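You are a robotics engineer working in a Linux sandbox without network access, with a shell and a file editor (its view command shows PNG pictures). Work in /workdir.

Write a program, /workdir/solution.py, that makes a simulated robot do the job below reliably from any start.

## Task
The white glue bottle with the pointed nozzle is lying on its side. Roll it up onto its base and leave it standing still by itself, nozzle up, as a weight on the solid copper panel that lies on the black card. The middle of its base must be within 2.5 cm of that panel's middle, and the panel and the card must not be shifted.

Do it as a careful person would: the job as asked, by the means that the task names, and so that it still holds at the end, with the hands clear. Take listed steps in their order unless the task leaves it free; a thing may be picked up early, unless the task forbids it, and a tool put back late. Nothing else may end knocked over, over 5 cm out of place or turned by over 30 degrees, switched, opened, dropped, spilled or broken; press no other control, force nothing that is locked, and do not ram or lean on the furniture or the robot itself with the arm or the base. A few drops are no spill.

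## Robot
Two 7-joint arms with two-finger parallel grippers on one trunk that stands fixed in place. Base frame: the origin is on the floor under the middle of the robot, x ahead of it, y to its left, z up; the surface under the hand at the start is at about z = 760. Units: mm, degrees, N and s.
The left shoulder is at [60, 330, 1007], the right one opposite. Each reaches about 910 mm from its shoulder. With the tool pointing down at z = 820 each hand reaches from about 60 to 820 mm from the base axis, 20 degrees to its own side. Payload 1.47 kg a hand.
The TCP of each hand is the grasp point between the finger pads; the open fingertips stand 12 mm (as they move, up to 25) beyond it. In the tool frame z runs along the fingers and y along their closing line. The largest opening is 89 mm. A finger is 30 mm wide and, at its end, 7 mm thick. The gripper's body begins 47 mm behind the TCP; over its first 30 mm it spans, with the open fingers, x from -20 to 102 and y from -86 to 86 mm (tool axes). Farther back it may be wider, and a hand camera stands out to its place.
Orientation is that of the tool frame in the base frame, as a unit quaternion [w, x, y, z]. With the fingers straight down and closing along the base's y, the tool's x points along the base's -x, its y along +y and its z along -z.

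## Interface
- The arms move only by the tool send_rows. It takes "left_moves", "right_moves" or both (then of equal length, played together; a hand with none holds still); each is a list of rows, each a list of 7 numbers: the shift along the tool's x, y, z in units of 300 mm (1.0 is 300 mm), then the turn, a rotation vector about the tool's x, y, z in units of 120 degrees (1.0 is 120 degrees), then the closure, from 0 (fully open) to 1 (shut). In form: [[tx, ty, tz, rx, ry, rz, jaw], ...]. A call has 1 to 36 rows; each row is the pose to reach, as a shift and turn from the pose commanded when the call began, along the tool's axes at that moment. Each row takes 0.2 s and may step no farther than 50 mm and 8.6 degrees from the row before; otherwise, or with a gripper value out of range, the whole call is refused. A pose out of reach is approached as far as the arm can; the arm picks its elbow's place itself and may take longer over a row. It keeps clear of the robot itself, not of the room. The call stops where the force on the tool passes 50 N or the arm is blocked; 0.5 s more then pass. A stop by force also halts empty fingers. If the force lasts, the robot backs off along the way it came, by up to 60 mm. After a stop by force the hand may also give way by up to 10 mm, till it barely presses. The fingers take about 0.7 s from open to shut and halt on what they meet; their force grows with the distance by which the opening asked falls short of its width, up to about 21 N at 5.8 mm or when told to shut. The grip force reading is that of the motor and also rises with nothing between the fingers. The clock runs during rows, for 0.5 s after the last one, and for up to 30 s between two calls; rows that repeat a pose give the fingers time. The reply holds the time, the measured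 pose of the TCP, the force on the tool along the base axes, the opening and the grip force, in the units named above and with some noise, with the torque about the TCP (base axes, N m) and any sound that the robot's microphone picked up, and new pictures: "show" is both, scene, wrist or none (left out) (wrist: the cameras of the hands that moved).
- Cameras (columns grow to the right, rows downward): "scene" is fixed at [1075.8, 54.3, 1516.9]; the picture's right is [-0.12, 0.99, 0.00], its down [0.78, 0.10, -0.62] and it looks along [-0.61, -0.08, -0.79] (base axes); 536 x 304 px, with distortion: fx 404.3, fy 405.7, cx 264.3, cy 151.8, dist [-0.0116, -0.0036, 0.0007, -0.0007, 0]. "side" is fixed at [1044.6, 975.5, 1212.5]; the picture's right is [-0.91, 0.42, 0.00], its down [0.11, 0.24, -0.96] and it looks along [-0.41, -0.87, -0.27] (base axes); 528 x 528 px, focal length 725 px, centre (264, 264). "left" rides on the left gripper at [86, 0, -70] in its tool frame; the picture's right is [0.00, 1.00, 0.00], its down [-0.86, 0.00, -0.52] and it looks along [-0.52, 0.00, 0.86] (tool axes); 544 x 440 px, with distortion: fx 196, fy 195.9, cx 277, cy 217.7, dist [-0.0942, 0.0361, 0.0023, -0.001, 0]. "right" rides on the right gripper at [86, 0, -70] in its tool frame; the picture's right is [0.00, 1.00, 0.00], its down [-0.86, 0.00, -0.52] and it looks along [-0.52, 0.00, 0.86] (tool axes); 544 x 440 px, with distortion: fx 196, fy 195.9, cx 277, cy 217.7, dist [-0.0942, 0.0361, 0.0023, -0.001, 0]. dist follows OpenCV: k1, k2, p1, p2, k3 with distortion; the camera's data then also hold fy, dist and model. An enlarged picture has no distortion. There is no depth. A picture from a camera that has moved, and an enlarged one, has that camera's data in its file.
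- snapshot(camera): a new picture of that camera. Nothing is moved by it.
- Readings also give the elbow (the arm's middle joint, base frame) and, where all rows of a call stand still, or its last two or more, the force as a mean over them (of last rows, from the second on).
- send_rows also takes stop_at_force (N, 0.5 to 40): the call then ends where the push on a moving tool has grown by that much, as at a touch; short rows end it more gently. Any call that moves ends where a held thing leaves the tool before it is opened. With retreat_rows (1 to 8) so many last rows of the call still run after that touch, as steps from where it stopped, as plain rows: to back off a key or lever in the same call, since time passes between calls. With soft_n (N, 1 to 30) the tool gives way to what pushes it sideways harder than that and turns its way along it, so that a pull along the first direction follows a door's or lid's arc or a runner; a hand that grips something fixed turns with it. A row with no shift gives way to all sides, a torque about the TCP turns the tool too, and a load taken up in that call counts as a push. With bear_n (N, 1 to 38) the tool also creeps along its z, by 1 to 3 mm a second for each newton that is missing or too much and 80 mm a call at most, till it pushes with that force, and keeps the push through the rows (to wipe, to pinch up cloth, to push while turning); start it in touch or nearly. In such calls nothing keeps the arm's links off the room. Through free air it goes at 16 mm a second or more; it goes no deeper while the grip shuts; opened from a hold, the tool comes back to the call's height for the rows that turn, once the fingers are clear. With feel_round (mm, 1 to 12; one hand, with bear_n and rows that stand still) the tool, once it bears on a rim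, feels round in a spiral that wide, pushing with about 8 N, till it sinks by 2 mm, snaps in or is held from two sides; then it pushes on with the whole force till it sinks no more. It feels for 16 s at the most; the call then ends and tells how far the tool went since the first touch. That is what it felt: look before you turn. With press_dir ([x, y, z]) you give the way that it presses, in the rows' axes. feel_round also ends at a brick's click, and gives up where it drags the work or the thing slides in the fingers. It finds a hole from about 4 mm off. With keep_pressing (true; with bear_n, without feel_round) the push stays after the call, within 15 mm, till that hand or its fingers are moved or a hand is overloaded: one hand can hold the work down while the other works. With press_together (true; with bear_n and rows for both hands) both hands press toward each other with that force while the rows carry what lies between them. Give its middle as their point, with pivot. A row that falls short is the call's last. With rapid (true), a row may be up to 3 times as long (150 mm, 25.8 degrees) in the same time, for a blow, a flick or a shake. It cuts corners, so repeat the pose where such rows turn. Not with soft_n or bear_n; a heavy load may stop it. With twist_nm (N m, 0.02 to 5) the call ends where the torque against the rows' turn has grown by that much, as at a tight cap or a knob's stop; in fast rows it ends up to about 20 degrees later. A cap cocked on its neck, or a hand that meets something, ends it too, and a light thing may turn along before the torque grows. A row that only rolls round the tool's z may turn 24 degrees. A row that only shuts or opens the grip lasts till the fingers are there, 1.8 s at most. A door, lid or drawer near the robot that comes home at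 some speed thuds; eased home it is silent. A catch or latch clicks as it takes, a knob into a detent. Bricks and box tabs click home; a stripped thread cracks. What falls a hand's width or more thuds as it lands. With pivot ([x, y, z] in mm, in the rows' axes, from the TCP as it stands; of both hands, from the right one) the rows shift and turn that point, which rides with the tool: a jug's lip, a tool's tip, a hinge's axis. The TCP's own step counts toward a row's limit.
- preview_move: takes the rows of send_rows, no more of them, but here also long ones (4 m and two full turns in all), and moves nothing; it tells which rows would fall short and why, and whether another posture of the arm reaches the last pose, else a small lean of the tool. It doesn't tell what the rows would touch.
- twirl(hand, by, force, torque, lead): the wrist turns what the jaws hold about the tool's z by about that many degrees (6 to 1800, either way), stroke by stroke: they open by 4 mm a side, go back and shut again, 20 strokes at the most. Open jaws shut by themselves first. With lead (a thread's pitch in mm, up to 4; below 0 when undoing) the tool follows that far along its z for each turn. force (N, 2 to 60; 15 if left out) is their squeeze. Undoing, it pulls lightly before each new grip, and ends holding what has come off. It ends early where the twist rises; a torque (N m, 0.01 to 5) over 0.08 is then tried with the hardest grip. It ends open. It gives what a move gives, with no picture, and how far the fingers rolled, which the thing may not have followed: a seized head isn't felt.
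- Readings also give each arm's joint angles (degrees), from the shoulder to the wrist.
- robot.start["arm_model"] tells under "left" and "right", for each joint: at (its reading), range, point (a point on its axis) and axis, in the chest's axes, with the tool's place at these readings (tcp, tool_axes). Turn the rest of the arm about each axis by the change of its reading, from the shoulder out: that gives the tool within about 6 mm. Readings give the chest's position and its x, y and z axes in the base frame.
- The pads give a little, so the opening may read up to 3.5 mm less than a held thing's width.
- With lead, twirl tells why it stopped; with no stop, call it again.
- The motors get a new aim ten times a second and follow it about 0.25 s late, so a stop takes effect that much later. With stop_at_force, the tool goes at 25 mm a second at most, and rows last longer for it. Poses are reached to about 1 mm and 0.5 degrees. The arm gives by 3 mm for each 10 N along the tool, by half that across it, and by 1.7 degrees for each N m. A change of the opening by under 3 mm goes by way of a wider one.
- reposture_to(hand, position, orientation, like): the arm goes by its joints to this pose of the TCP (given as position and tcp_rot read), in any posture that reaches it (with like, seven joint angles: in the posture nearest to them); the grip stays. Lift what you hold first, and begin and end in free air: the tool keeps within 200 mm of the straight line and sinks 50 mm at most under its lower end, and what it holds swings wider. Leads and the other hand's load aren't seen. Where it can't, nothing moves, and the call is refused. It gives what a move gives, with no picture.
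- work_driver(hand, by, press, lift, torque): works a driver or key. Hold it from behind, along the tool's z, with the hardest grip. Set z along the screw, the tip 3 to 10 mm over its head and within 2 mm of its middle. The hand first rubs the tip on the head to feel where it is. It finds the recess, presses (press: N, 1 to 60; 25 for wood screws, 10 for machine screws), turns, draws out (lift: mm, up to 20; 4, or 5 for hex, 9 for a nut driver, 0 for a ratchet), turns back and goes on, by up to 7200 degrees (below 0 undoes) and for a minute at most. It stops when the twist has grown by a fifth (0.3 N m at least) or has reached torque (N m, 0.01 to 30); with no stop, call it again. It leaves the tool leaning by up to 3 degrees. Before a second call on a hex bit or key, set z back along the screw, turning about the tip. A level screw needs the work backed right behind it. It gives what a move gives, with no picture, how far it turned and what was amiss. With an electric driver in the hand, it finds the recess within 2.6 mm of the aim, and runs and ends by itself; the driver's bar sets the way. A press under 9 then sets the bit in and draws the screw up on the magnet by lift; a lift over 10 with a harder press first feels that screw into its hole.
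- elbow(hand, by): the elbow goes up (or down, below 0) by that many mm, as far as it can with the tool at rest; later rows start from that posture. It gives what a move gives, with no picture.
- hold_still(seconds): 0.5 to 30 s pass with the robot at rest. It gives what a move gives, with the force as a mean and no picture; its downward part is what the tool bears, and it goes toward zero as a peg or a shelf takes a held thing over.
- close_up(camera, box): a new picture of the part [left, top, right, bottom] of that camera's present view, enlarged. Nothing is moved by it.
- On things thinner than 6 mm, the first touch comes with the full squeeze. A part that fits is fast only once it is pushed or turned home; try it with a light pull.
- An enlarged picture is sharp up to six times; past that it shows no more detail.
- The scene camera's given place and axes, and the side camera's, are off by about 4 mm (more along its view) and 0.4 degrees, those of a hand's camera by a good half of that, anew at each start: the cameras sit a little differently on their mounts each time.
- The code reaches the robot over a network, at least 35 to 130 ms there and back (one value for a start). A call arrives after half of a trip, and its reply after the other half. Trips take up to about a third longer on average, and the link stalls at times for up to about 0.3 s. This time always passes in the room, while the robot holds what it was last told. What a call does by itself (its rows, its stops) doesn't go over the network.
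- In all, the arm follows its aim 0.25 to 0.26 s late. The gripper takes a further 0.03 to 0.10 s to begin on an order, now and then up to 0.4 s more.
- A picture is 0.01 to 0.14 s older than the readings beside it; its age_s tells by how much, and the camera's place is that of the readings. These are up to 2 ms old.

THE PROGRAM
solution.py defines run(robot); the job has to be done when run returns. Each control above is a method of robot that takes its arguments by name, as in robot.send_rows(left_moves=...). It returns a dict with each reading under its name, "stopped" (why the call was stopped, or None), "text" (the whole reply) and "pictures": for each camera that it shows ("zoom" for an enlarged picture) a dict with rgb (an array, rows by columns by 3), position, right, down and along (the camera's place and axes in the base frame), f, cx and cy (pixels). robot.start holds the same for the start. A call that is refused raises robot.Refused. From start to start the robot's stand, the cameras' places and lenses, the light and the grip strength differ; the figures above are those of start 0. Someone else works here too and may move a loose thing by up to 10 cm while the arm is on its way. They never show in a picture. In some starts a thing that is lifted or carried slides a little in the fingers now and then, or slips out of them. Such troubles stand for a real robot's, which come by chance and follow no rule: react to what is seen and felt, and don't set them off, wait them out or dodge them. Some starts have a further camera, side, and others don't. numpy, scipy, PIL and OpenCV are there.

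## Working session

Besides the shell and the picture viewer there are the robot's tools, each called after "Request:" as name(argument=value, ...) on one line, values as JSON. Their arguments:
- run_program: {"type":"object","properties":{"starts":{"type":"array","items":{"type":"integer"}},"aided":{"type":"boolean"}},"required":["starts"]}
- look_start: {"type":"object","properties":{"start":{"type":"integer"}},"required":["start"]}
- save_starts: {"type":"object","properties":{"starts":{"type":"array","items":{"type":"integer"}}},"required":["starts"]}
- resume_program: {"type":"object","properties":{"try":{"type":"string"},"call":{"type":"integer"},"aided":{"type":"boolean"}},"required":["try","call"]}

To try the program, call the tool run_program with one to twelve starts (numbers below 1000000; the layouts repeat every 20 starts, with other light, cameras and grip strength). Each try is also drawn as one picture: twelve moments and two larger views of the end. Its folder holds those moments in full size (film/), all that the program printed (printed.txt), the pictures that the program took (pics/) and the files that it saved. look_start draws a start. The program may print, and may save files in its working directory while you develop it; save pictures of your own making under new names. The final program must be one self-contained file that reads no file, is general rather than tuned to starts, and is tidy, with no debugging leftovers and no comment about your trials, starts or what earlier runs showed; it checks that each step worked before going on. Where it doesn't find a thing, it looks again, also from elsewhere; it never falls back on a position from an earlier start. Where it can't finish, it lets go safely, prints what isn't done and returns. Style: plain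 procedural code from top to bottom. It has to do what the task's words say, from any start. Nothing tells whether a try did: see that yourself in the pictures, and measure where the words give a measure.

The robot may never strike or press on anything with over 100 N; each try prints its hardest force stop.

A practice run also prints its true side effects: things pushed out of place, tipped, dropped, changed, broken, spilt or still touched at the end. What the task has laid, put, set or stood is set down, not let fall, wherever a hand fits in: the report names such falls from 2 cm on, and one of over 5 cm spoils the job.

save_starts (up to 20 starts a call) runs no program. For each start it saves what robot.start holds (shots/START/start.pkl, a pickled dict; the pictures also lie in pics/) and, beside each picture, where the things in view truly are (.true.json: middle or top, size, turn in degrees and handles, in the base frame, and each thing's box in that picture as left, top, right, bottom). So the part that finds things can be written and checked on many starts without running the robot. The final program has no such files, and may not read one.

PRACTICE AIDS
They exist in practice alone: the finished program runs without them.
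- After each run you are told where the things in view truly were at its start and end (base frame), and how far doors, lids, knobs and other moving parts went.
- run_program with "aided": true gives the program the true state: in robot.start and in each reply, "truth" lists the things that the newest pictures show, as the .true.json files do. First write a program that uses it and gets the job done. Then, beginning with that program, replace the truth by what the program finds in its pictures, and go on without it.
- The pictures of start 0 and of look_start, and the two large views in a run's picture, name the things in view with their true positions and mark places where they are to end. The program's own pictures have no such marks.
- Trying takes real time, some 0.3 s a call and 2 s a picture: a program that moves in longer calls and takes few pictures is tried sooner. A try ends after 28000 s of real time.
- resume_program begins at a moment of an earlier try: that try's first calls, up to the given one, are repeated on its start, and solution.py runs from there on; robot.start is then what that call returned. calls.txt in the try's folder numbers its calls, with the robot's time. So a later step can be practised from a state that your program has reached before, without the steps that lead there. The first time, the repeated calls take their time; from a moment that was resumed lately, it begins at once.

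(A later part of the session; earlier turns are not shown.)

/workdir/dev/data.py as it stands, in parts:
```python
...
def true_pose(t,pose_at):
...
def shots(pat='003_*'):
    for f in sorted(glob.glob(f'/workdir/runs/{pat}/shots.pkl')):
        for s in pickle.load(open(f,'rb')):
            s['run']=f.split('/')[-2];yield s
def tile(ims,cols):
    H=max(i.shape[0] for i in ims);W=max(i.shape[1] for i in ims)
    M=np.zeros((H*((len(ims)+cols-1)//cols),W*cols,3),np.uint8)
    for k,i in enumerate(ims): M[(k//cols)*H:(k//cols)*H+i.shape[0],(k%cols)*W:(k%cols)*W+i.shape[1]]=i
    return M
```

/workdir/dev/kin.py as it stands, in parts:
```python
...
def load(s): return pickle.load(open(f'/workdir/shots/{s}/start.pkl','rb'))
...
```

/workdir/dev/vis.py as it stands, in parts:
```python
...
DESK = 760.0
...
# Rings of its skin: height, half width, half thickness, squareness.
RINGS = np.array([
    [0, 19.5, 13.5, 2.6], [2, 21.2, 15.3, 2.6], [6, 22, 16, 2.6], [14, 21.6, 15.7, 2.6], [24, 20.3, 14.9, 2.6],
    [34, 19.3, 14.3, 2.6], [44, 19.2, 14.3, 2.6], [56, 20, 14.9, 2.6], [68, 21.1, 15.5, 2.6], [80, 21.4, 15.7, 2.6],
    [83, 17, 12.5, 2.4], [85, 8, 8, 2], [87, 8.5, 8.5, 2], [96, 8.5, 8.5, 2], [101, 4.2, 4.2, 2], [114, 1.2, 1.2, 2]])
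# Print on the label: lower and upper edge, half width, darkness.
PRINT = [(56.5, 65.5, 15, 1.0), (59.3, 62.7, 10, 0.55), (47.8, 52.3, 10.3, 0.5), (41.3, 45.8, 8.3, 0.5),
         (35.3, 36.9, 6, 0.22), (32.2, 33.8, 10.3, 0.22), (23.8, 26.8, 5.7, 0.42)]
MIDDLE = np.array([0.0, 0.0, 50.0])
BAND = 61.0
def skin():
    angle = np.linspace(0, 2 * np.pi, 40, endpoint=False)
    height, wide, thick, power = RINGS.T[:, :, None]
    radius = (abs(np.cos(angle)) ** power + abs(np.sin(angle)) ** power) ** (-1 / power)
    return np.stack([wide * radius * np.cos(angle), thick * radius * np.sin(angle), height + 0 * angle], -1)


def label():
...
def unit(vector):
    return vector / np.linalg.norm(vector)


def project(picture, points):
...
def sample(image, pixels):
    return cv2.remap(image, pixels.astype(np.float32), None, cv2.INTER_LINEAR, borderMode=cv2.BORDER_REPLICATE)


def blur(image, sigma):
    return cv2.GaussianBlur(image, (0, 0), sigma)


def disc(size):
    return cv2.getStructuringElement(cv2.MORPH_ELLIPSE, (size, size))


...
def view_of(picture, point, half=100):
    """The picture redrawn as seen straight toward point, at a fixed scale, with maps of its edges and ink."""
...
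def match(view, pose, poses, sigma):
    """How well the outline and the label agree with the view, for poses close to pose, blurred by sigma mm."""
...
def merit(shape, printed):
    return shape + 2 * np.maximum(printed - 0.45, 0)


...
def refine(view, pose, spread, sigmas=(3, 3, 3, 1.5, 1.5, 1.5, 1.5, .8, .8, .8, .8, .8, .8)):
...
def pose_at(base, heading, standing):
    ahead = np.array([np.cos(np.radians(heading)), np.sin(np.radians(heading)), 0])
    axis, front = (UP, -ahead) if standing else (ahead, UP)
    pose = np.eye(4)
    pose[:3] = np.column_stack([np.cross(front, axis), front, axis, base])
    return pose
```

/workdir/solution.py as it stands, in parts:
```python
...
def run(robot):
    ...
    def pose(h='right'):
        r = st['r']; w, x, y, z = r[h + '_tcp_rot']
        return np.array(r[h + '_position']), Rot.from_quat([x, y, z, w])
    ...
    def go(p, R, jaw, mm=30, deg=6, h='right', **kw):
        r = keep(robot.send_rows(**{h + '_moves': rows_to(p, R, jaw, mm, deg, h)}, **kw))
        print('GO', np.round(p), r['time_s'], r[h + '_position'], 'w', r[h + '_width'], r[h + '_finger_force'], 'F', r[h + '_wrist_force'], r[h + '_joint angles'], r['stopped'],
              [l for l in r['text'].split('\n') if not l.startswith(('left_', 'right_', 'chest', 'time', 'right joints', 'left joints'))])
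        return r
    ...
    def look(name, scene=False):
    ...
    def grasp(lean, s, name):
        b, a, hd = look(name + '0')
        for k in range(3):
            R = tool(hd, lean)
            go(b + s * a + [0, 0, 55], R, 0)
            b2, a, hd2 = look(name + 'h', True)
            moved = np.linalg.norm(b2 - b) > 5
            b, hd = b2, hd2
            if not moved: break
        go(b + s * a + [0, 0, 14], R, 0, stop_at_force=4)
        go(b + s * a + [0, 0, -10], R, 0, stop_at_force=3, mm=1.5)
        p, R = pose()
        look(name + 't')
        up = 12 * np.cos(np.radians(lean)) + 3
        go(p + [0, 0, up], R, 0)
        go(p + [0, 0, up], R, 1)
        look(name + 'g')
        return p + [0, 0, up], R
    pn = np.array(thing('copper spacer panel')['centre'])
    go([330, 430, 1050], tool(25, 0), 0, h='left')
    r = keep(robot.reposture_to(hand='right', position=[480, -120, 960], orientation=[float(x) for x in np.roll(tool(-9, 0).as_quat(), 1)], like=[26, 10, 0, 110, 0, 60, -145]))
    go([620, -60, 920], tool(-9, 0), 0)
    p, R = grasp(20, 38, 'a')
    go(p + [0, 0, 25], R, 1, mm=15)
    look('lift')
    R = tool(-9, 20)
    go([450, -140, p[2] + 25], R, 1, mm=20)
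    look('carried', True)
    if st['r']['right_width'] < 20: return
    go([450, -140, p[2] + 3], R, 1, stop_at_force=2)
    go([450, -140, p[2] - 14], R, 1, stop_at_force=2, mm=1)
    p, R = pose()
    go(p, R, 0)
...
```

View /tmp/m.png

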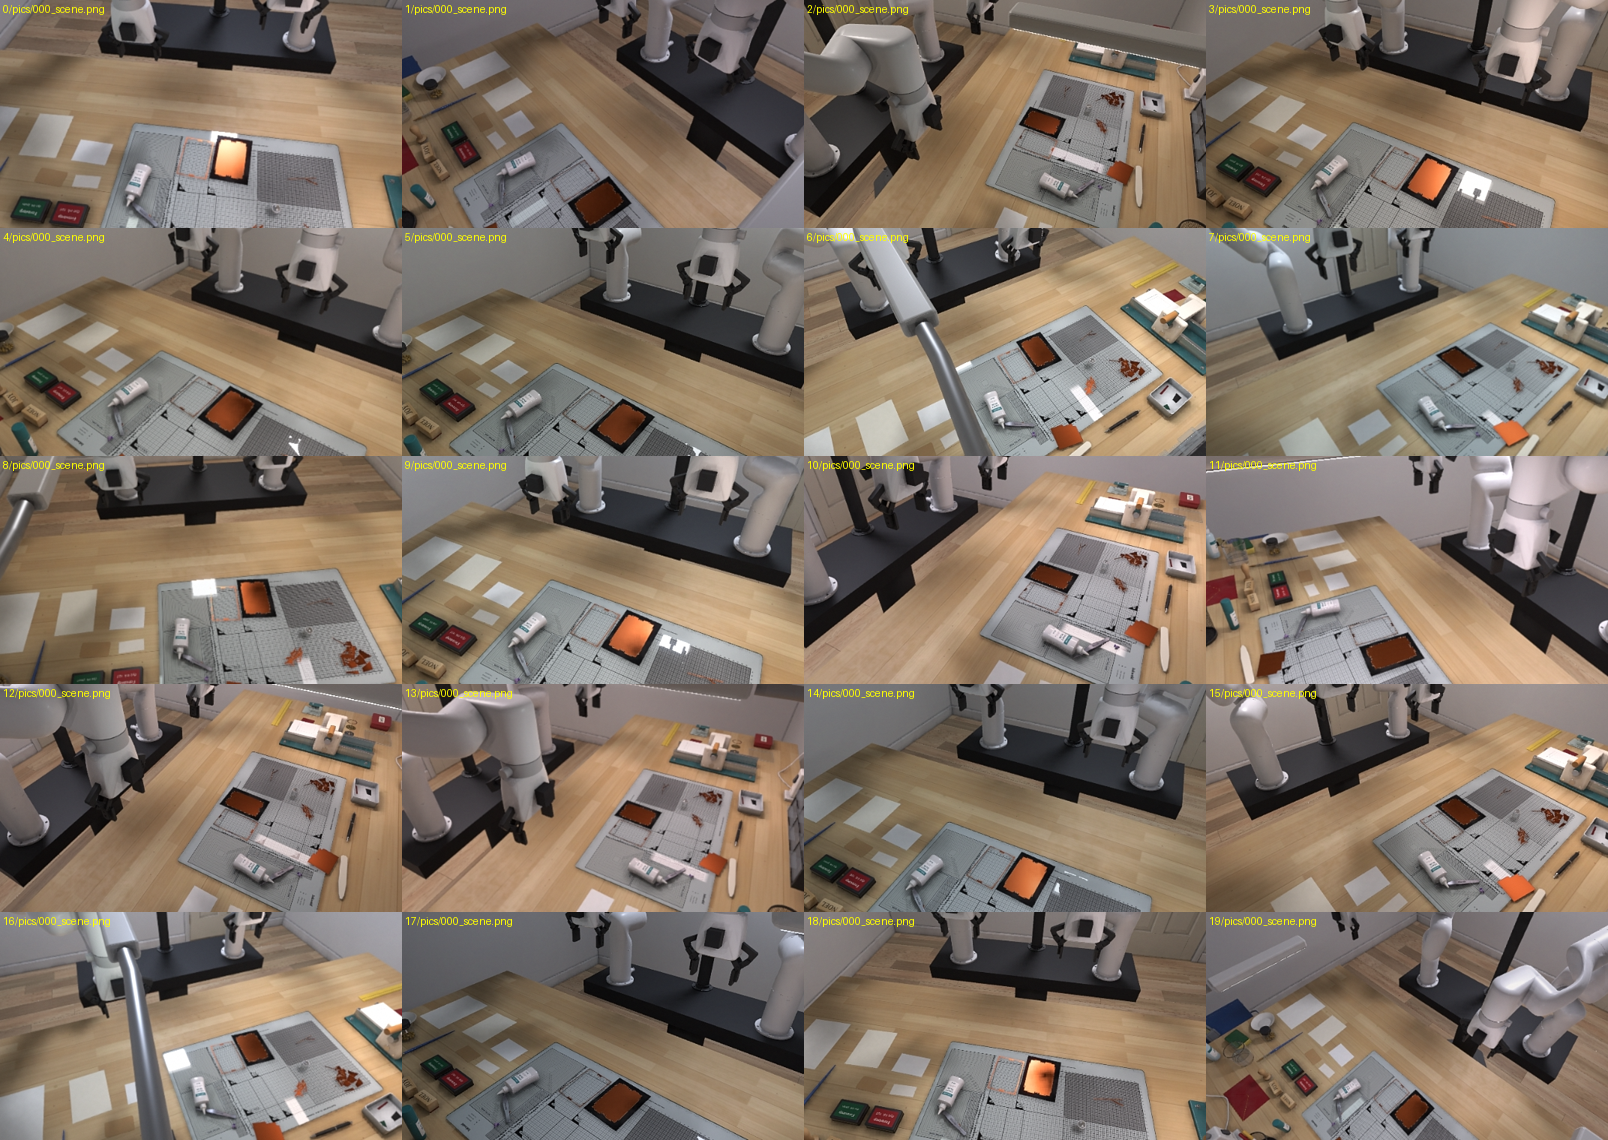

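```bash
cd /workdir; cp solution.py dev/collect.py; python3 - <<'E'
s=open('solution.py').read()
i=s.index("    go(p + [0, 0, 25], R, 1, mm=15)\n    look('lift')")
s=s[:i]+'''    lift = {0: 2, 3: 10, 16: 25}[int(os.getcwd().split('start')[-1])]
    go(p + [0, 0, lift], R, 1, mm=15)
    go(p + [-70, 0, lift], R, 1, mm=15)
    go(p + [-70, 0, -8], R, 1, stop_at_force=2, mm=1)
    p, R = pose()
    go(p, R, 0)
    go(p + [0, 0, 60], R, 0)
'''
s=s.replace("        print('GO'","        if 0: print('GO'").replace("look(name + 't')","pass").replace("look(name + 'g')","pass")
open('solution.py','w').write(s)
E
```

```text
(no output)
```

Request:
run_program(starts=[0,3,16], aided=true)

```text
start 0: the program ran to its end; ended at 22 s after 16 calls; force stops 0; side effects: none; picture: runs/004_start0/film.png
truly, at the start (base frame, mm): craft glue bottle middle [758.0, -145.0, 780.0], turned -99.0 degrees; copper spacer panel middle [637.0, 95.0, 766.0], turned -93.0 degrees; white background panel middle [665.0, -300.0, 760.0], turned -92.0 degrees; copper art deco frame middle [646.0, -4.0, 765.0], turned -95.0 degrees; cream greeting label middle [755.0, -285.0, 760.0], turned -87.0 degrees; black card panel middle [637.0, 97.0, 765.0], turned -94.0 degrees; cream card base middle [625.0, -455.0, 760.0], turned -88.0 degrees; long copper strip middle [674.0, 288.0, 765.0], turned 100.0 degrees; tweezer leg middle [818.0, -118.0, 771.0], turned to -0.0 degrees (shut 0.0, open 4.0); steel craft tweezers middle [816.0, -122.0, 768.0], turned -122.0 degrees; kraft gift tag middle [755.0, -385.0, 760.0], turned -94.0 degrees; short copper strip middle [680.0, 312.0, 766.0], turned 68.0 degrees; glass craft mat middle [741.0, 97.0, 762.0], turned -90.0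 degrees; red ink pad lid middle [850.0, -290.0, 774.0], turned -90.0 degrees; red ink pad middle [850.0, -290.0, 767.0], turned -90.0 degrees
truly, at the end (base frame, mm): craft glue bottle middle [688.0, -145.0, 780.0], turned -99.0 degrees; copper spacer panel middle [637.0, 95.0, 766.0], turned -93.0 degrees; copper art deco frame middle [646.0, -4.0, 765.0], turned -95.0 degrees; tweezer leg middle [818.0, -118.0, 771.0], turned to -0.0 degrees (shut 0.0, open 4.0); steel craft tweezers middle [816.0, -122.0, 768.0], turned -122.0 degrees; copper chip middle [825.0, -94.0, 765.0], turned -134.0 degrees; white background panel middle [665.0, -300.0, 760.0], turned -92.0 degrees; cream greeting label middle [755.0, -285.0, 760.0], turned -87.0 degrees; red ink pad lid middle [850.0, -290.0, 774.0], turned -90.0 degrees; red ink pad middle [850.0, -290.0, 767.0], turned -90.0 degrees; black card panel middle [637.0, 97.0, 765.0], turned -94.0 degrees; glass craft mat middle [741.0, 97.0, 762.0], turned -90.0 degrees; kraft gift tag middle [755.0, -385.0, 760.0], turned -94.0 degrees; notched copper card remnant middle [918.0, -7.0, 765.0], turned -103.0 degrees; noel stamp middle [935.0, -280.0, 775.0], turned -86.0 degrees; green ink pad lid middle [850.0, -390.0, 774.0], turned -90.0 degrees
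truly, parts that move: tweezer leg turns from 0 (shut) to 4 (open) degrees: -0 at the start, -0 to -0 on the way, -0 at the end
LOOK a0 [758.0, -145.0, 780.0] -99.0 90 [764.0, 797.0] in tool [-148.5  -63.9  141.6]
LOOK ah [758.0, -145.0, 780.0] -99.0 90 [764.0, 797.0] in tool [-0.6 -0.2 58.1]

start 3: the program ran to its end; ended at 25 s after 16 calls; force stops 0; side effects: glue bottle was lifted, not slid; picture: runs/004_start3/film.png
truly, at the start (base frame, mm): craft glue bottle middle [758.0, -145.0, 780.0], turned -99.0 degrees; copper spacer panel middle [637.0, 95.0, 766.0], turned -93.0 degrees; white background panel middle [665.0, -300.0, 760.0], turned -92.0 degrees; black card panel middle [637.0, 97.0, 765.0], turned -94.0 degrees; long copper strip middle [674.0, 288.0, 765.0], turned 100.0 degrees; short copper strip middle [680.0, 312.0, 766.0], turned 68.0 degrees; copper art deco frame middle [646.0, -4.0, 765.0], turned -95.0 degrees; cream greeting label middle [755.0, -285.0, 760.0], turned -87.0 degrees; cream card base middle [625.0, -455.0, 760.0], turned -88.0 degrees; clear glue cap middle [777.0, 211.0, 781.0], turned -90.0 degrees; glass craft mat middle [741.0, 97.0, 762.0], turned -90.0 degrees; kraft gift tag middle [755.0, -385.0, 760.0], turned -94.0 degrees; tweezer leg middle [818.0, -118.0, 771.0], turned to -0.0 degrees (shut 0.0, open 4.0); steel craft tweezers middle [816.0, -122.0, 768.0], turned -122.0 degrees; red ink pad lid middle [850.0, -290.0, 774.0], turned -90.0 degrees; red ink pad middle [850.0, -290.0, 767.0], turned -90.0 degrees
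truly, at the end (base frame, mm): craft glue bottle middle [689.0, -146.0, 780.0], turned -100.0 degrees; copper spacer panel middle [637.0, 95.0, 766.0], turned -93.0 degrees; copper art deco frame middle [646.0, -4.0, 765.0], turned -95.0 degrees; tweezer leg middle [818.0, -118.0, 771.0], turned to -0.0 degrees (shut 0.0, open 4.0); steel craft tweezers middle [816.0, -122.0, 768.0], turned -122.0 degrees; white background panel middle [665.0, -300.0, 760.0], turned -92.0 degrees; copper chip middle [825.0, -94.0, 765.0], turned -134.0 degrees; cream greeting label middle [755.0, -285.0, 760.0], turned -87.0 degrees; crumpled purple tape middle [870.0, -88.0, 768.0], turned -90.0 degrees; red ink pad lid middle [850.0, -290.0, 774.0], turned -90.0 degrees; red ink pad middle [850.0, -290.0, 767.0], turned -90.0 degrees; black card panel middle [637.0, 97.0, 765.0], turned -94.0 degrees; glass craft mat middle [741.0, 97.0, 762.0], turned -90.0 degrees; kraft gift tag middle [755.0, -385.0, 760.0], turned -94.0 degrees; notched copper card remnant middle [918.0, -7.0, 765.0], turned -103.0 degrees; noel stamp middle [935.0, -280.0, 775.0], turned -86.0 degrees
truly, parts that move: tweezer leg turns from 0 (shut) to 4 (open) degrees: -0 at the start, -0 to -0 on the way, -0 at the end
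LOOK a0 [758.0, -145.0, 780.0] -99.0 90 [764.0, 797.0] in tool [-148.7  -63.1  140.9]
LOOK ah [758.0, -145.0, 780.0] -99.0 90 [764.0, 797.0] in tool [-0.2 -1.1 57.9]

start 16: the program ran to its end; ended at 28 s after 16 calls; force stops 0; side effects: glue bottle was lifted, not slid; picture: runs/004_start16/film.png
truly, at the start (base frame, mm): craft glue bottle middle [808.0, -145.0, 780.0], turned -99.0 degrees; copper spacer panel middle [687.0, 95.0, 766.0], turned -93.0 degrees; white background panel middle [715.0, -300.0, 760.0], turned -92.0 degrees; cream card base middle [675.0, -455.0, 760.0], turned -88.0 degrees; cream greeting label middle [805.0, -285.0, 760.0], turned -87.0 degrees; kraft gift tag middle [805.0, -385.0, 760.0], turned -94.0 degrees; red ink pad lid middle [900.0, -290.0, 774.0], turned -90.0 degrees; red ink pad middle [900.0, -290.0, 767.0], turned -90.0 degrees; copper art deco frame middle [696.0, -4.0, 765.0], turned -95.0 degrees; black card panel middle [687.0, 97.0, 765.0], turned -94.0 degrees; green ink pad lid middle [900.0, -390.0, 774.0], turned -90.0 degrees; tweezer leg middle [868.0, -118.0, 771.0], turned to -0.0 degrees (shut 0.0, open 4.0); green ink pad middle [900.0, -390.0, 767.0], turned -90.0 degrees; steel craft tweezers middle [866.0, -122.0, 768.0], turned -122.0 degrees; short lamp head middle [808.0, -275.0, 1336.0], turned to 0.0 degrees (shut -60.0, open 60.0); long copper strip middle [724.0, 288.0, 765.0], turned 100.0 degrees
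truly, at the end (base frame, mm): craft glue bottle middle [739.0, -144.0, 780.0], turned -98.0 degrees; copper spacer panel middle [687.0, 95.0, 766.0], turned -93.0 degrees; copper art deco frame middle [696.0, -4.0, 765.0], turned -95.0 degrees; tweezer leg middle [868.0, -118.0, 771.0], turned to -0.0 degrees (shut 0.0, open 4.0); steel craft tweezers middle [866.0, -122.0, 768.0], turned -122.0 degrees; white background panel middle [715.0, -300.0, 760.0], turned -92.0 degrees; cream greeting label middle [805.0, -285.0, 760.0], turned -87.0 degrees; crumpled purple tape middle [920.0, -88.0, 768.0], turned -90.0 degrees; red ink pad lid middle [900.0, -290.0, 774.0], turned -90.0 degrees; red ink pad middle [900.0, -290.0, 767.0], turned -90.0 degrees; black card panel middle [687.0, 97.0, 765.0], turned -94.0 degrees; glass craft mat middle [791.0, 97.0, 762.0], turned -90.0 degrees; kraft gift tag middle [805.0, -385.0, 760.0], turned -94.0 degrees; notched copper card remnant middle [968.0, -7.0, 765.0], turned -103.0 degrees; noel stamp middle [985.0, -280.0, 775.0], turned -86.0 degrees; green ink pad lid middle [900.0, -390.0, 774.0], turned -90.0 degrees
truly, parts that move: tweezer leg turns from 0 (shut) to 4 (open) degrees: -0 at the start, -0 to -0 on the way, -0 at the end; short lamp head turns from -60 (shut) to 60 (open) degrees: 0 at the start, 0 to 0 on the way, 0 at the end
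LOOK a0 [808.0, -145.0, 780.0] -99.0 90 [764.0, 797.0] in tool [-198.7  -55.2  139.8]
LOOK ah [808.0, -145.0, 780.0] -99.0 90 [764.0, 797.0] in tool [-0.4  0.2 59.2]
```

```bash
cd /workdir/dev; cat > t2.py <<'E'
# average face-on appearance of the bottle in its own frame, from the true poses
from vis import *;from data import *
from PIL import Image
ims=[]
for s in shots():
    if s['name'] not in('bh',):continue
    T=true_pose(s['bottle'],pose_at);pic=s['pics']['right']
    x,z=np.meshgrid(np.arange(-30,30.01,.2),np.arange(125,-10,-.2))
    for y in (0,15):
        P=np.stack([x,0*x+y,z],-1)@T[:3,:3].T+T[:3,3]
        im=cv2.remap(pic['rgb'],project(pic,P).astype(np.float32),None,cv2.INTER_CUBIC)
        if y==0:
            for h,w,_,_ in RINGS:
                for sg in(-1,1):cv2.circle(im,(int((30+sg*w)*5),int((125-h)*5)),2,(255,0,0),-1)
        else:
            for lo,hi,hf,_ in PRINT: cv2.rectangle(im,(int((30-hf)*5),int((125-hi)*5)),(int((30+hf)*5),int((125-lo)*5)),(255,0,0),1)
        ims.append(im)
Image.fromarray(tile(ims[0::2]+ims[1::2],5)).save('/tmp/a.png')
E
python3 t2.py
```

```text
(no output)
```

View /tmp/a.png

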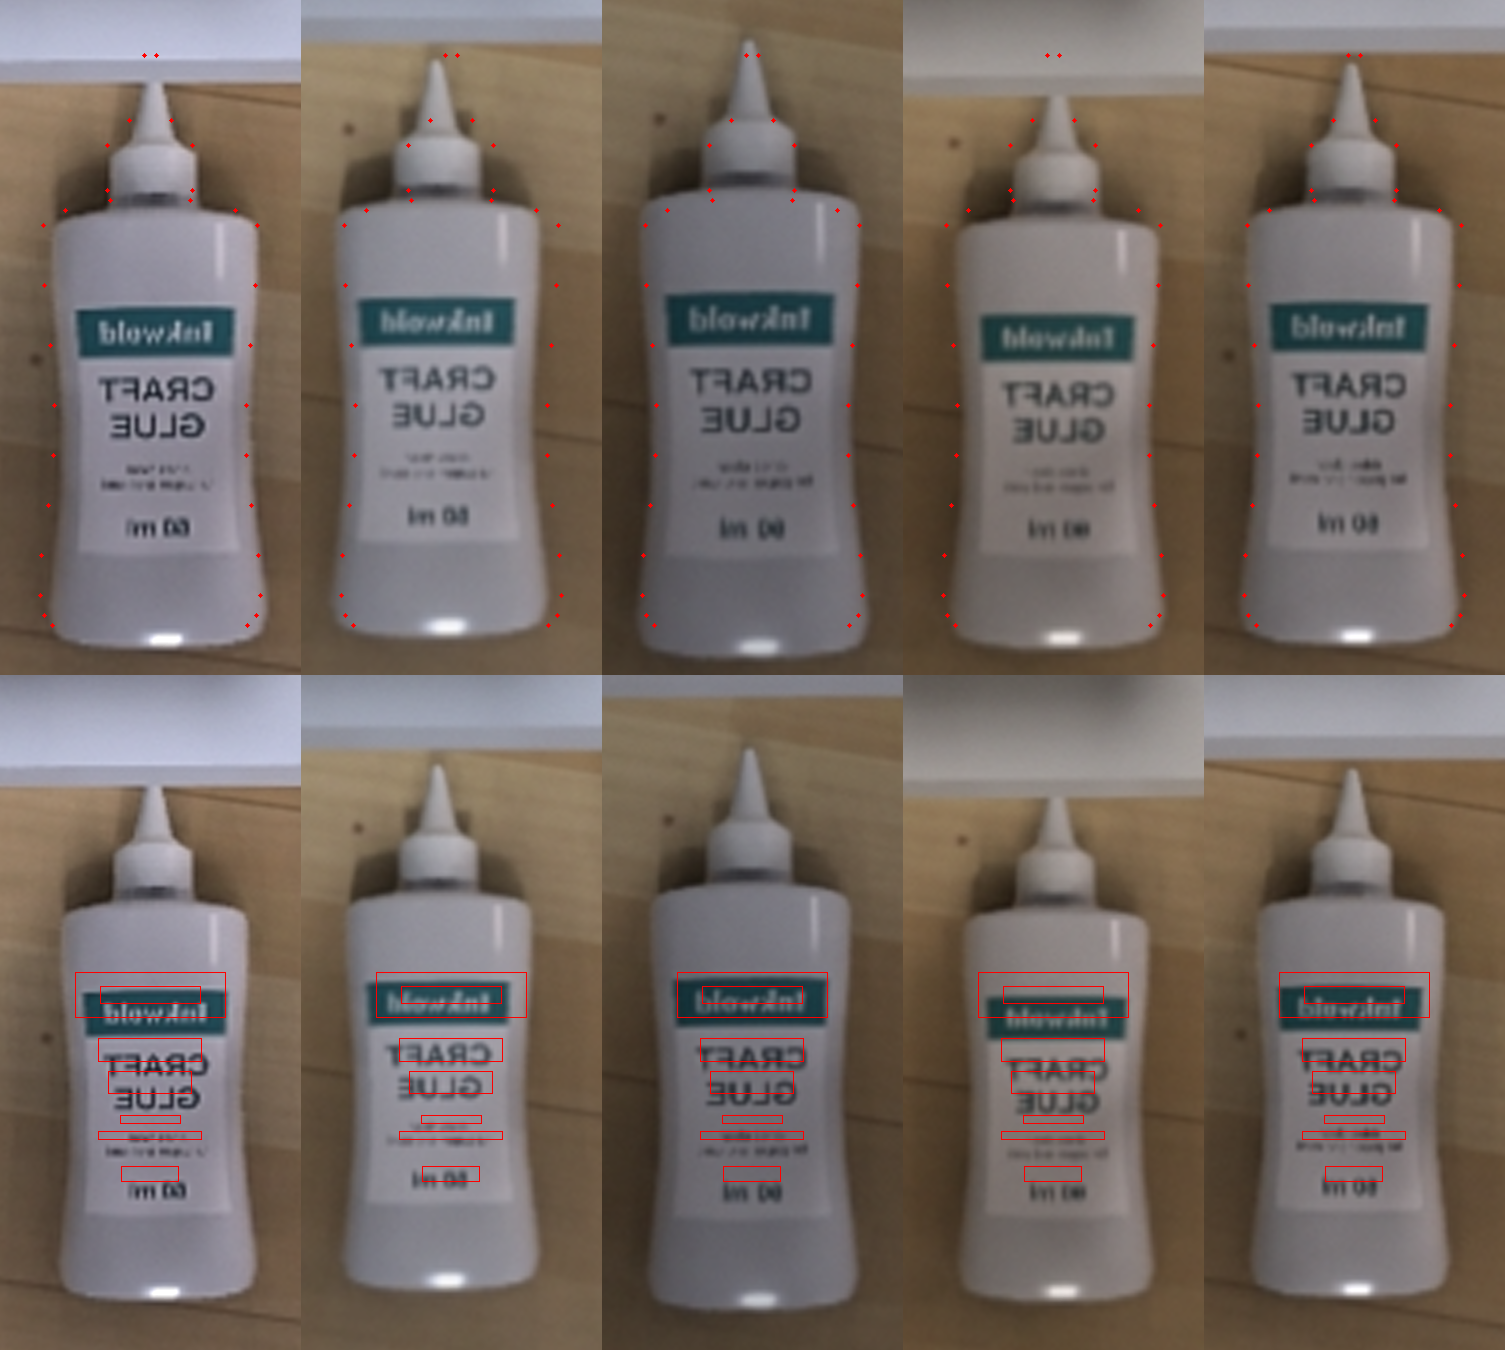

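```bash
cd /workdir/dev; cat > t3.py <<'E'
import vis;from vis import *;from data import *;import time
np.set_printoptions(precision=1,suppress=True,linewidth=160)
S=[]
for s in shots():
    if s['name'] not in('ah','bh','bg','up','near','end'):continue
    if s['run'].endswith('start2') and s['name'] in('up','near','end'):continue
    T=true_pose(s['bottle'],pose_at);pic=s['pics']['right']
    v=view_of(pic,T[:3,:3]@MIDDLE+T[:3,3])
    held=s['name'] in('up','near')
    sp=[5,5,5,0,0,3] if held or s['name']=='end' else [5,5,5,0,3,0]
    P,sh,pr=refine(v,T,sp)
    S.append(dict(n=s['name'],run=s['run'],v=v,T=T,P=P,sp=sp))
print(len(S))
def rebuild():
    vis.SKIN=vis.skin();vis.LABEL,vis.INK=vis.label()
def total(k):
    return np.mean([match(s['v'],s['P'],s['P'][None],.8)[k][0] for s in S])
vis.PRINT=[list(p) for p in vis.PRINT]
for it in range(5):
    for i in range(len(RINGS)):
        for j in (0,1,2):
            if i==0 and j==0:continue
            best=(total(0),0)
            o=RINGS[i,j]
            for d in (-.4,.4):
                RINGS[i,j]=o+d
                if RINGS[i,j]>.5 and (np.diff(RINGS[:,0])>0).all():
                    rebuild();best=max(best,(total(0)-.0006,d))
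            RINGS[i,j]=o+best[1];rebuild()
    for p in vis.PRINT:
        for j in range(4):
            o=p[j];best=(total(1),0)
            for d in ((-.25,.25) if j<3 else (-.05,.05)):
                p[j]=o+d;rebuild();best=max(best,(total(1)-.0003,d))
            p[j]=o+best[1];rebuild()
    for s in S: s['P']=refine(s['v'],s['P'],np.array(s['sp'])*.4,(.8,)*6)[0]
    print(it,total(0),total(1),flush=True)
print(RINGS);print(np.round(vis.PRINT,2).tolist())
for s in S:
    D=np.linalg.inv(s['T'])@s['P'];e=s['v']['position']
    d1=np.linalg.norm(s['P'][:3,:3]@MIDDLE+s['P'][:3,3]-e);d0=np.linalg.norm(s['T'][:3,:3]@MIDDLE+s['T'][:3,3]-e)
    print(s['run'],s['n'],D[:3,:3]@MIDDLE+D[:3,3]-MIDDLE,'%.0f %.3f'%(d0,d1/d0))
E
time python3 t3.py
```

```text
34
0 0.7182178825765881 0.8963276275625183
1 0.7348526361346747 0.8998252513594887
2 0.7405959547167581 0.9013577891816796
3 0.7427361780848335 0.9023173701647055
4 0.7439951024612961 0.9030090288474677
[[  0.   19.5  13.1   2.6]
 [  1.6  21.6  14.9   2.6]
 [  6.   22.   16.4   2.6]
 [ 14.   21.2  15.7   2.6]
 [ 24.   19.9  14.9   2.6]
 [ 34.   19.3  14.3   2.6]
 [ 44.   19.2  14.3   2.6]
 [ 56.   19.6  14.9   2.6]
 [ 68.4  20.7  15.5   2.6]
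 [ 81.6  20.6  16.5   2.6]
 [ 84.2  18.2  13.3   2.4]
 [ 86.6   8.    8.4   2. ]
 [ 87.    8.5   8.5   2. ]
 [ 97.6   8.5   8.9   2. ]
 [101.8   4.2   4.2   2. ]
 [114.    0.8   1.2   2. ]]
[[56.5, 65.5, 15.25, 1.1], [59.05, 62.2, 10.25, 0.55], [48.05, 52.05, 10.3, 0.45], [40.8, 45.3, 8.3, 0.45], [35.3, 36.9, 6.0, 0.22], [32.2, 33.8, 10.3, 0.22], [22.55, 25.55, 5.7, 0.42]]
003_start0 ah [ 0.8 -5.3  5.4] 148 1.051
003_start0 bh [ 1.2 -6.4 -3. ] 165 1.039
003_start0 bg [ 1.1 -5.5 -3. ] 125 1.043
003_start0 up [ 1.1 -7.9 -3.1] 125 1.062
003_start0 near [ 0.9 -7.3 -3.4] 125 1.058
003_start0 end [ 0.1 -6.6 -4.4] 206 1.037
003_start1 ah [-1.1 -1.5 -1.9] 98 1.007
003_start1 ah [-1.7 -1.  -0.1] 149 1.004
003_start16 ah [-2.3 -3.   4.7] 103 1.045
003_start16 ah [-2.5 -3.2  6.5] 148 1.048
003_start16 bh [-2.7 -6.5 -0.9] 166 1.039
003_start16 bg [-2.2 -6.6 -1. ] 126 1.053
003_start16 up [-1.5 -8.1 -0.6] 126 1.063
003_start16 near [-2.4 -7.2 -0.4] 126 1.057
003_start16 end [-2.7 -6.2 -2. ] 207 1.031
003_start19 ah [ 0.6  2.3 -5.1] 107 0.958
003_start19 ah [ 0.3  2.2 -5.3] 140 0.961
003_start19 ah [ 0.   2.2 -5. ] 148 0.965
003_start19 bh [-0.2  4.7 -1.7] 165 0.971
003_start19 bg [ 0.4  4.7 -1.8] 125 0.962
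003_start19 up [-0.4  4.  -0. ] 126 0.969
003_start19 near [-0.5  3.2 -0. ] 126 0.975
003_start19 end [-0.1  5.7 -1.6] 209 0.977
003_start2 ah [-4.8 -7.5  7.1] 116 1.085
003_start2 ah [-0.1 -7.2  7.9] 144 1.074
003_start2 bh [ 0.9 -8.8 -3.9] 168 1.052
003_start2 bg [ 0.6 -8.6 -3.4] 125 1.068
003_start3 ah [-2.  -3.5  2.1] 107 1.036
003_start3 ah [-1.2 -3.4  5.7] 148 1.045
003_start3 bh [-1.  -5.2 -2.1] 164 1.031
003_start3 bg [-0.6 -5.1 -1.7] 125 1.040
003_start3 up [-0.6 -7.1 -1.5] 125 1.056
003_start3 near [-0.1 -7.  -0.8] 125 1.056
003_start3 end [-0.4 -5.  -2.7] 207 1.027
real	2m7.838s
user	1m57.830s
sys	0m14.608s
```

```bash
cd /workdir/dev; python3 - <<'E'
s=open('vis.py').read()
i=s.index('RINGS = np.array([');j=s.index('MIDDLE =')
s=s[:i]+'''RINGS = np.array([
    [0, 19.5, 13.2, 2.6], [2, 21.6, 15, 2.6], [6, 22, 16.2, 2.6], [14, 21.2, 15.7, 2.6], [24, 19.9, 14.9, 2.6],
    [34, 19.3, 14.3, 2.6], [44, 19.2, 14.3, 2.6], [56, 19.6, 14.9, 2.6], [68, 20.7, 15.5, 2.6], [81.5, 20.6, 16, 2.6],
    [84, 18.2, 13.3, 2.4], [86.5, 8.5, 8.5, 2], [97.5, 8.5, 8.5, 2], [102, 4.2, 4.2, 2], [114, 1, 1, 2]])
# Print on the label: lower and upper edge, half width, darkness.
PRINT = [(56.5, 65.5, 15.2, 1.1), (59, 62.2, 10.2, 0.55), (48, 52, 10.3, 0.45), (40.8, 45.3, 8.3, 0.45),
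         (35.3, 36.9, 6, 0.22), (32.2, 33.8, 10.3, 0.22), (22.5, 25.5, 5.7, 0.42)]
'''+s[j:]
s+='''

def in_view(picture, point):
    column, row = project(picture, point)
    height, width = picture['rgb'].shape[:2]
    return unit(point - picture['position']) @ picture['along'] > 0.5 and 0 <= column < width and 0 <= row < height


def guesses(picture, spot):
    """Rough poses of the bottle, lying and standing, whose middles are within 50 mm of spot, with their merits."""
    view = view_of(picture, np.append(spot, DESK + 30), 125)
    shifts = np.mgrid[-48:49:6, -48:49:6].reshape(2, -1).T
    found = []
    for standing, headings in (False, range(0, 360, 15)), (True, range(0, 180, 30)):
        tries = []
        for heading in headings:
            pose = pose_at(np.zeros(3), heading, standing)
            pose[:3, 3] = [*(spot - pose[:2, :3] @ MIDDLE), DESK + (3 if standing else 19)]
            poses = np.tile(pose, (len(shifts), 1, 1))
            poses[:, :2, 3] += shifts
            scores = merit(*match(view, pose, poses, 3))
            tries.append((scores.max(), poses[scores.argmax()], standing))
        found += sorted(tries, key=lambda t: -t[0])[:2]
    return found
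'''
open('vis.py','w').write(s)
E
cat > t4.py <<'E'
from vis import *;from data import *;import time,json,glob,sys
np.set_printoptions(precision=1,suppress=True,linewidth=160)
def cases():
    for s in range(0,20):
        d=pickle.load(open(f'/workdir/shots/{s}/start.pkl','rb'))
        t=[t for t in json.load(open(glob.glob(f'/workdir/shots/{s}/pics/*scene.true.json')[0]))['things'] if t['name']=='craft glue bottle'][0]
        yield f'scene{s}',d['pictures']['scene'],true_pose(t,pose_at)
    for s in shots():
        if s['name']=='a0':yield s['run'],s['pics']['right'],true_pose(s['bottle'],pose_at)
if __name__=='__main__':
  for name,pic,T in list(cases())[int(sys.argv[1])::2]:
    t=time.time();G=[];n=0
    for spot in np.mgrid[300:901:100,-600:601:100].reshape(2,-1).T:
        if in_view(pic,np.append(spot,DESK)):G+=guesses(pic,spot);n+=1
    G.sort(key=lambda g:-g[0])
    M=T[:3,:3]@MIDDLE+T[:3,3]
    ok=[k for k,g in enumerate(G) if np.linalg.norm(g[1][:3,:3]@MIDDLE+g[1][:3,3]-M)<20 and g[1][:3,2]@T[:3,2]>.9]
    print(name,n,'%.1fs'%(time.time()-t),'rank',ok[:1],'%.2f'%G[ok[0]][0] if ok else None,'top',np.round([g[0] for g in G[:8]],2).tolist(),flush=True)
E
export OMP_NUM_THREADS=1 OPENBLAS_NUM_THREADS=1; python3 t4.py 0 > /tmp/o0 & python3 t4.py 1 > /tmp/o1; wait; cat /tmp/o0 /tmp/o1
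```

```text
Still running in the background as job /tmp/bash_jobs.1000/8c8a57cdb4cb (pid 1700).
```

```bash
cat /tmp/o0 /tmp/o1; top -bn1 | head -12
```

```text
scene0 71 49.1s rank [0] 1.15 top [1.15, 1.1, 1.05, 0.96, 0.96, 0.94, 0.94, 0.91]
scene2 70 57.3s rank [3] 0.96 top [1.06, 1.02, 0.99, 0.96, 0.92, 0.92, 0.88, 0.86]
scene4 64 52.2s rank [0] 1.22 top [1.22, 1.07, 0.98, 0.94, 0.92, 0.88, 0.87, 0.87]
scene6 81 85.0s rank [0] 0.92 top [0.92, 0.91, 0.91, 0.89, 0.89, 0.86, 0.82, 0.81]
scene8 84 63.5s rank [0] 1.06 top [1.06, 1.0, 0.95, 0.93, 0.92, 0.89, 0.88, 0.85]
scene10 74 48.9s rank [0] 1.22 top [1.22, 1.05, 1.0, 0.9, 0.9, 0.89, 0.84, 0.81]
scene12 69 47.4s rank [0] 1.23 top [1.23, 1.08, 1.07, 1.03, 1.0, 0.91, 0.9, 0.88]
scene14 68 47.3s rank [0] 1.04 top [1.04, 1.02, 0.96, 0.95, 0.92, 0.9, 0.9, 0.88]
scene16 85 65.3s rank [0] 1.14 top [1.14, 1.01, 0.99, 0.99, 0.96, 0.92, 0.92, 0.85]
scene18 79 61.9s rank [0] 1.06 top [1.06, 0.96, 0.92, 0.9, 0.87, 0.87, 0.87, 0.86]
scene1 60 41.8s rank [0] 1.16 top [1.16, 1.13, 0.97, 0.91, 0.89, 0.87, 0.87, 0.85]
scene3 65 46.4s rank [0] 1.17 top [1.17, 1.05, 0.97, 0.97, 0.96, 0.96, 0.92, 0.89]
scene5 64 51.7s rank [0] 1.09 top [1.09, 0.99, 0.94, 0.92, 0.88, 0.88, 0.87, 0.86]
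scene7 83 88.6s rank [0] 1.18 top [1.18, 0.96, 0.95, 0.95, 0.91, 0.83, 0.82, 0.8]
scene9 62 46.6s rank [0] 1.14 top [1.14, 1.06, 1.01, 0.98, 0.97, 0.9, 0.84, 0.84]
scene11 62 40.9s rank [0] 1.24 top [1.24, 1.12, 1.06, 0.97, 0.97, 0.96, 0.9, 0.9]
scene13 75 48.4s rank [5] 0.91 top [1.01, 0.95, 0.95, 0.93, 0.92, 0.91, 0.87, 0.79]
scene15 81 58.8s rank [2] 0.99 top [1.06, 0.99, 0.99, 0.9, 0.89, 0.87, 0.86, 0.85]
scene17 66 48.0s rank [0] 1.15 top [1.15, 1.01, 0.98, 0.97, 0.96, 0.96, 0.95, 0.91]
scene19 70 48.7s rank [0] 1.27 top [1.27, 1.07, 0.89, 0.86, 0.85, 0.85, 0.8, 0.78]
003_start1 40 28.9s rank [1] 1.00 top [1.07, 1.0, 0.97, 0.94, 0.94, 0.93, 0.93, 0.93]
003_start19 40 25.5s rank [0] 1.14 top [1.14, 1.03, 0.98, 0.97, 0.97, 0.96, 0.92, 0.91]
top - 19:33:20 up 53 min,  0 users,  load average: 4.00, 3.52, 2.00
Tasks: 77 total, 3 running, 74 sleep, 0 d-sleep, 0 stopped, 0 zombie
%Cpu(s): 97.9 us,  2.1 sy,  0.0 ni,  0.0 id,  0.0 wa,  0.0 hi,  0.0 si,  0.0 st 
MiB Mem :   3987.3 total,   3537.7 free,    466.9 used,    200.5 buff/cache     
MiB Swap:      0.0 total,      0.0 free,      0.0 used.   3520.3 avail Mem 

  PID USER      PR  NI    VIRT    RES    SHR S  %CPU  %MEM     TIME+ COMMAND
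 1704 agent     20   0  496240 118724  46952 R  96.2   2.9   9:44.99 python3.13
 1705 agent     20   0  497352 119928  47068 R  96.2   2.9   9:42.44 python3.13
  439 root      20   0   47100  32600   5628 S   4.8   0.8   0:21.75 python3.13
    1 root      10 -10   67576  13348   9976 S   0.0   0.3   0:12.56 process_a+
    2 root      20   0       0      0      0 S   0.0   0.0   0:00.00 kthreadd
```

```bash
pkill -f t4.py; cd /workdir/dev; cat > t5.py <<'E'
from vis import *;from data import *;from t4 import cases;import time
from PIL import Image
def plan_view(picture, height, step):
    y,x=np.meshgrid(np.arange(-700,701,step),np.arange(200,1001,step))
    P=np.stack([x,y,0*x+height],-1).astype(float)
    px=project(picture,P);H,W=picture['rgb'].shape[:2]
    ray=P-picture['position']
    ok=(ray@picture['along']>0.5*np.linalg.norm(ray,axis=-1))&(px[...,0]>0)&(px[...,0]<W)&(px[...,1]>0)&(px[...,1]<H)
    return P,sample(picture['rgb'].astype(np.float32),px),ok
def seeds(picture):
    P,rgb,ok=plan_view(picture,DESK+25,2)
    w=np.log(cv2.morphologyEx(rgb.min(2),cv2.MORPH_CLOSE,disc(7))+20)
    w=cv2.morphologyEx(w,cv2.MORPH_OPEN,disc(9))
    top=blur(w-cv2.morphologyEx(w,cv2.MORPH_OPEN,disc(37)),6)*ok
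    pk=(top==cv2.dilate(top,disc(31)))&(top>0.02)
    o=np.argsort(-top[pk])
    return P[pk][o],top[pk][o],top,rgb
def cases2():
    yield from cases()
    for s in shots():
        if s['name'] in('ah','end','b0'):yield s['run']+s['name'],s['pics']['right'],true_pose(s['bottle'],pose_at)
if __name__=='__main__':
  ims=[]
  for name,pic,T in cases2():
    t=time.time();S,v,top,rgb=seeds(pic);M=T[:3,:3]@MIDDLE+T[:3,3]
    d=np.linalg.norm((S-M)[:,:2],axis=1)
    print(name,len(S),'%.2fs'%(time.time()-t),'rank',d.argmin(),'off %.0f'%d.min(),'%.2f'%v[d.argmin()])
    if name in('scene0','scene2','scene13','003_start1','003_start0','003_start3ah'):ims+=[rgb.astype(np.uint8),np.dstack([np.clip(top*500,0,255).astype(np.uint8)]*3)]
  Image.fromarray(tile(ims,2)).resize((1402*2//3,2406*2//3)).save('/tmp/a.png')
E
python3 t5.py
```

```text
scene0 78 0.23s rank 2 off 19 0.44
scene1 64 0.23s rank 1 off 16 0.45
scene2 65 0.23s rank 8 off 22 0.31
scene3 71 0.22s rank 6 off 5 0.48
scene4 57 0.23s rank 4 off 31 0.42
scene5 71 0.21s rank 1 off 17 0.51
scene6 73 0.23s rank 13 off 21 0.34
scene7 79 0.20s rank 6 off 23 0.32
scene8 80 0.21s rank 6 off 19 0.34
scene9 67 0.23s rank 4 off 3 0.49
scene10 72 0.19s rank 5 off 24 0.31
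scene11 58 0.20s rank 7 off 18 0.39
scene12 71 0.21s rank 7 off 18 0.31
scene13 70 0.21s rank 13 off 22 0.30
scene14 75 0.21s rank 3 off 17 0.44
scene15 74 0.21s rank 9 off 14 0.28
scene16 75 0.21s rank 10 off 23 0.32
scene17 60 0.22s rank 5 off 29 0.36
scene18 76 0.23s rank 3 off 27 0.41
scene19 73 0.26s rank 2 off 19 0.40
003_start0 45 0.21s rank 9 off 4 0.40
003_start1 38 0.23s rank 1 off 9 0.54
003_start16 42 0.24s rank 6 off 4 0.38
003_start19 41 0.23s rank 9 off 2 0.37
003_start2 42 0.22s rank 5 off 5 0.45
003_start3 42 0.20s rank 10 off 9 0.34
003_start0ah 26 0.21s rank 8 off 7 0.28
003_start0b0 57 0.21s rank 5 off 6 0.44
003_start0end 42 0.19s rank 1 off 12 0.34
003_start1ah 20 0.21s rank 2 off 18 0.37
003_start1ah 28 0.22s rank 9 off 5 0.29
003_start16ah 25 0.22s rank 7 off 15 0.31
003_start16ah 29 0.24s rank 9 off 9 0.29
003_start16b0 46 0.21s rank 2 off 14 0.49
003_start16end 35 0.21s rank 1 off 11 0.33
003_start19ah 22 0.21s rank 9 off 30 0.30
003_start19ah 28 0.19s rank 20 off 3 0.19
003_start19ah 31 0.20s rank 13 off 3 0.26
003_start19b0 44 0.19s rank 2 off 14 0.46
003_start19end 34 0.21s rank 0 off 18 0.40
003_start2ah 23 0.19s rank 5 off 11 0.35
003_start2ah 30 0.22s rank 6 off 9 0.34
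003_start2b0 52 0.20s rank 1 off 13 0.50
003_start2end 39 0.21s rank 0 off 4 0.75
003_start3ah 26 0.20s rank 8 off 8 0.30
003_start3ah 42 0.20s rank 9 off 8 0.31
003_start3b0 53 0.19s rank 2 off 5 0.51
003_start3end 42 0.19s rank 0 off 9 0.36
```

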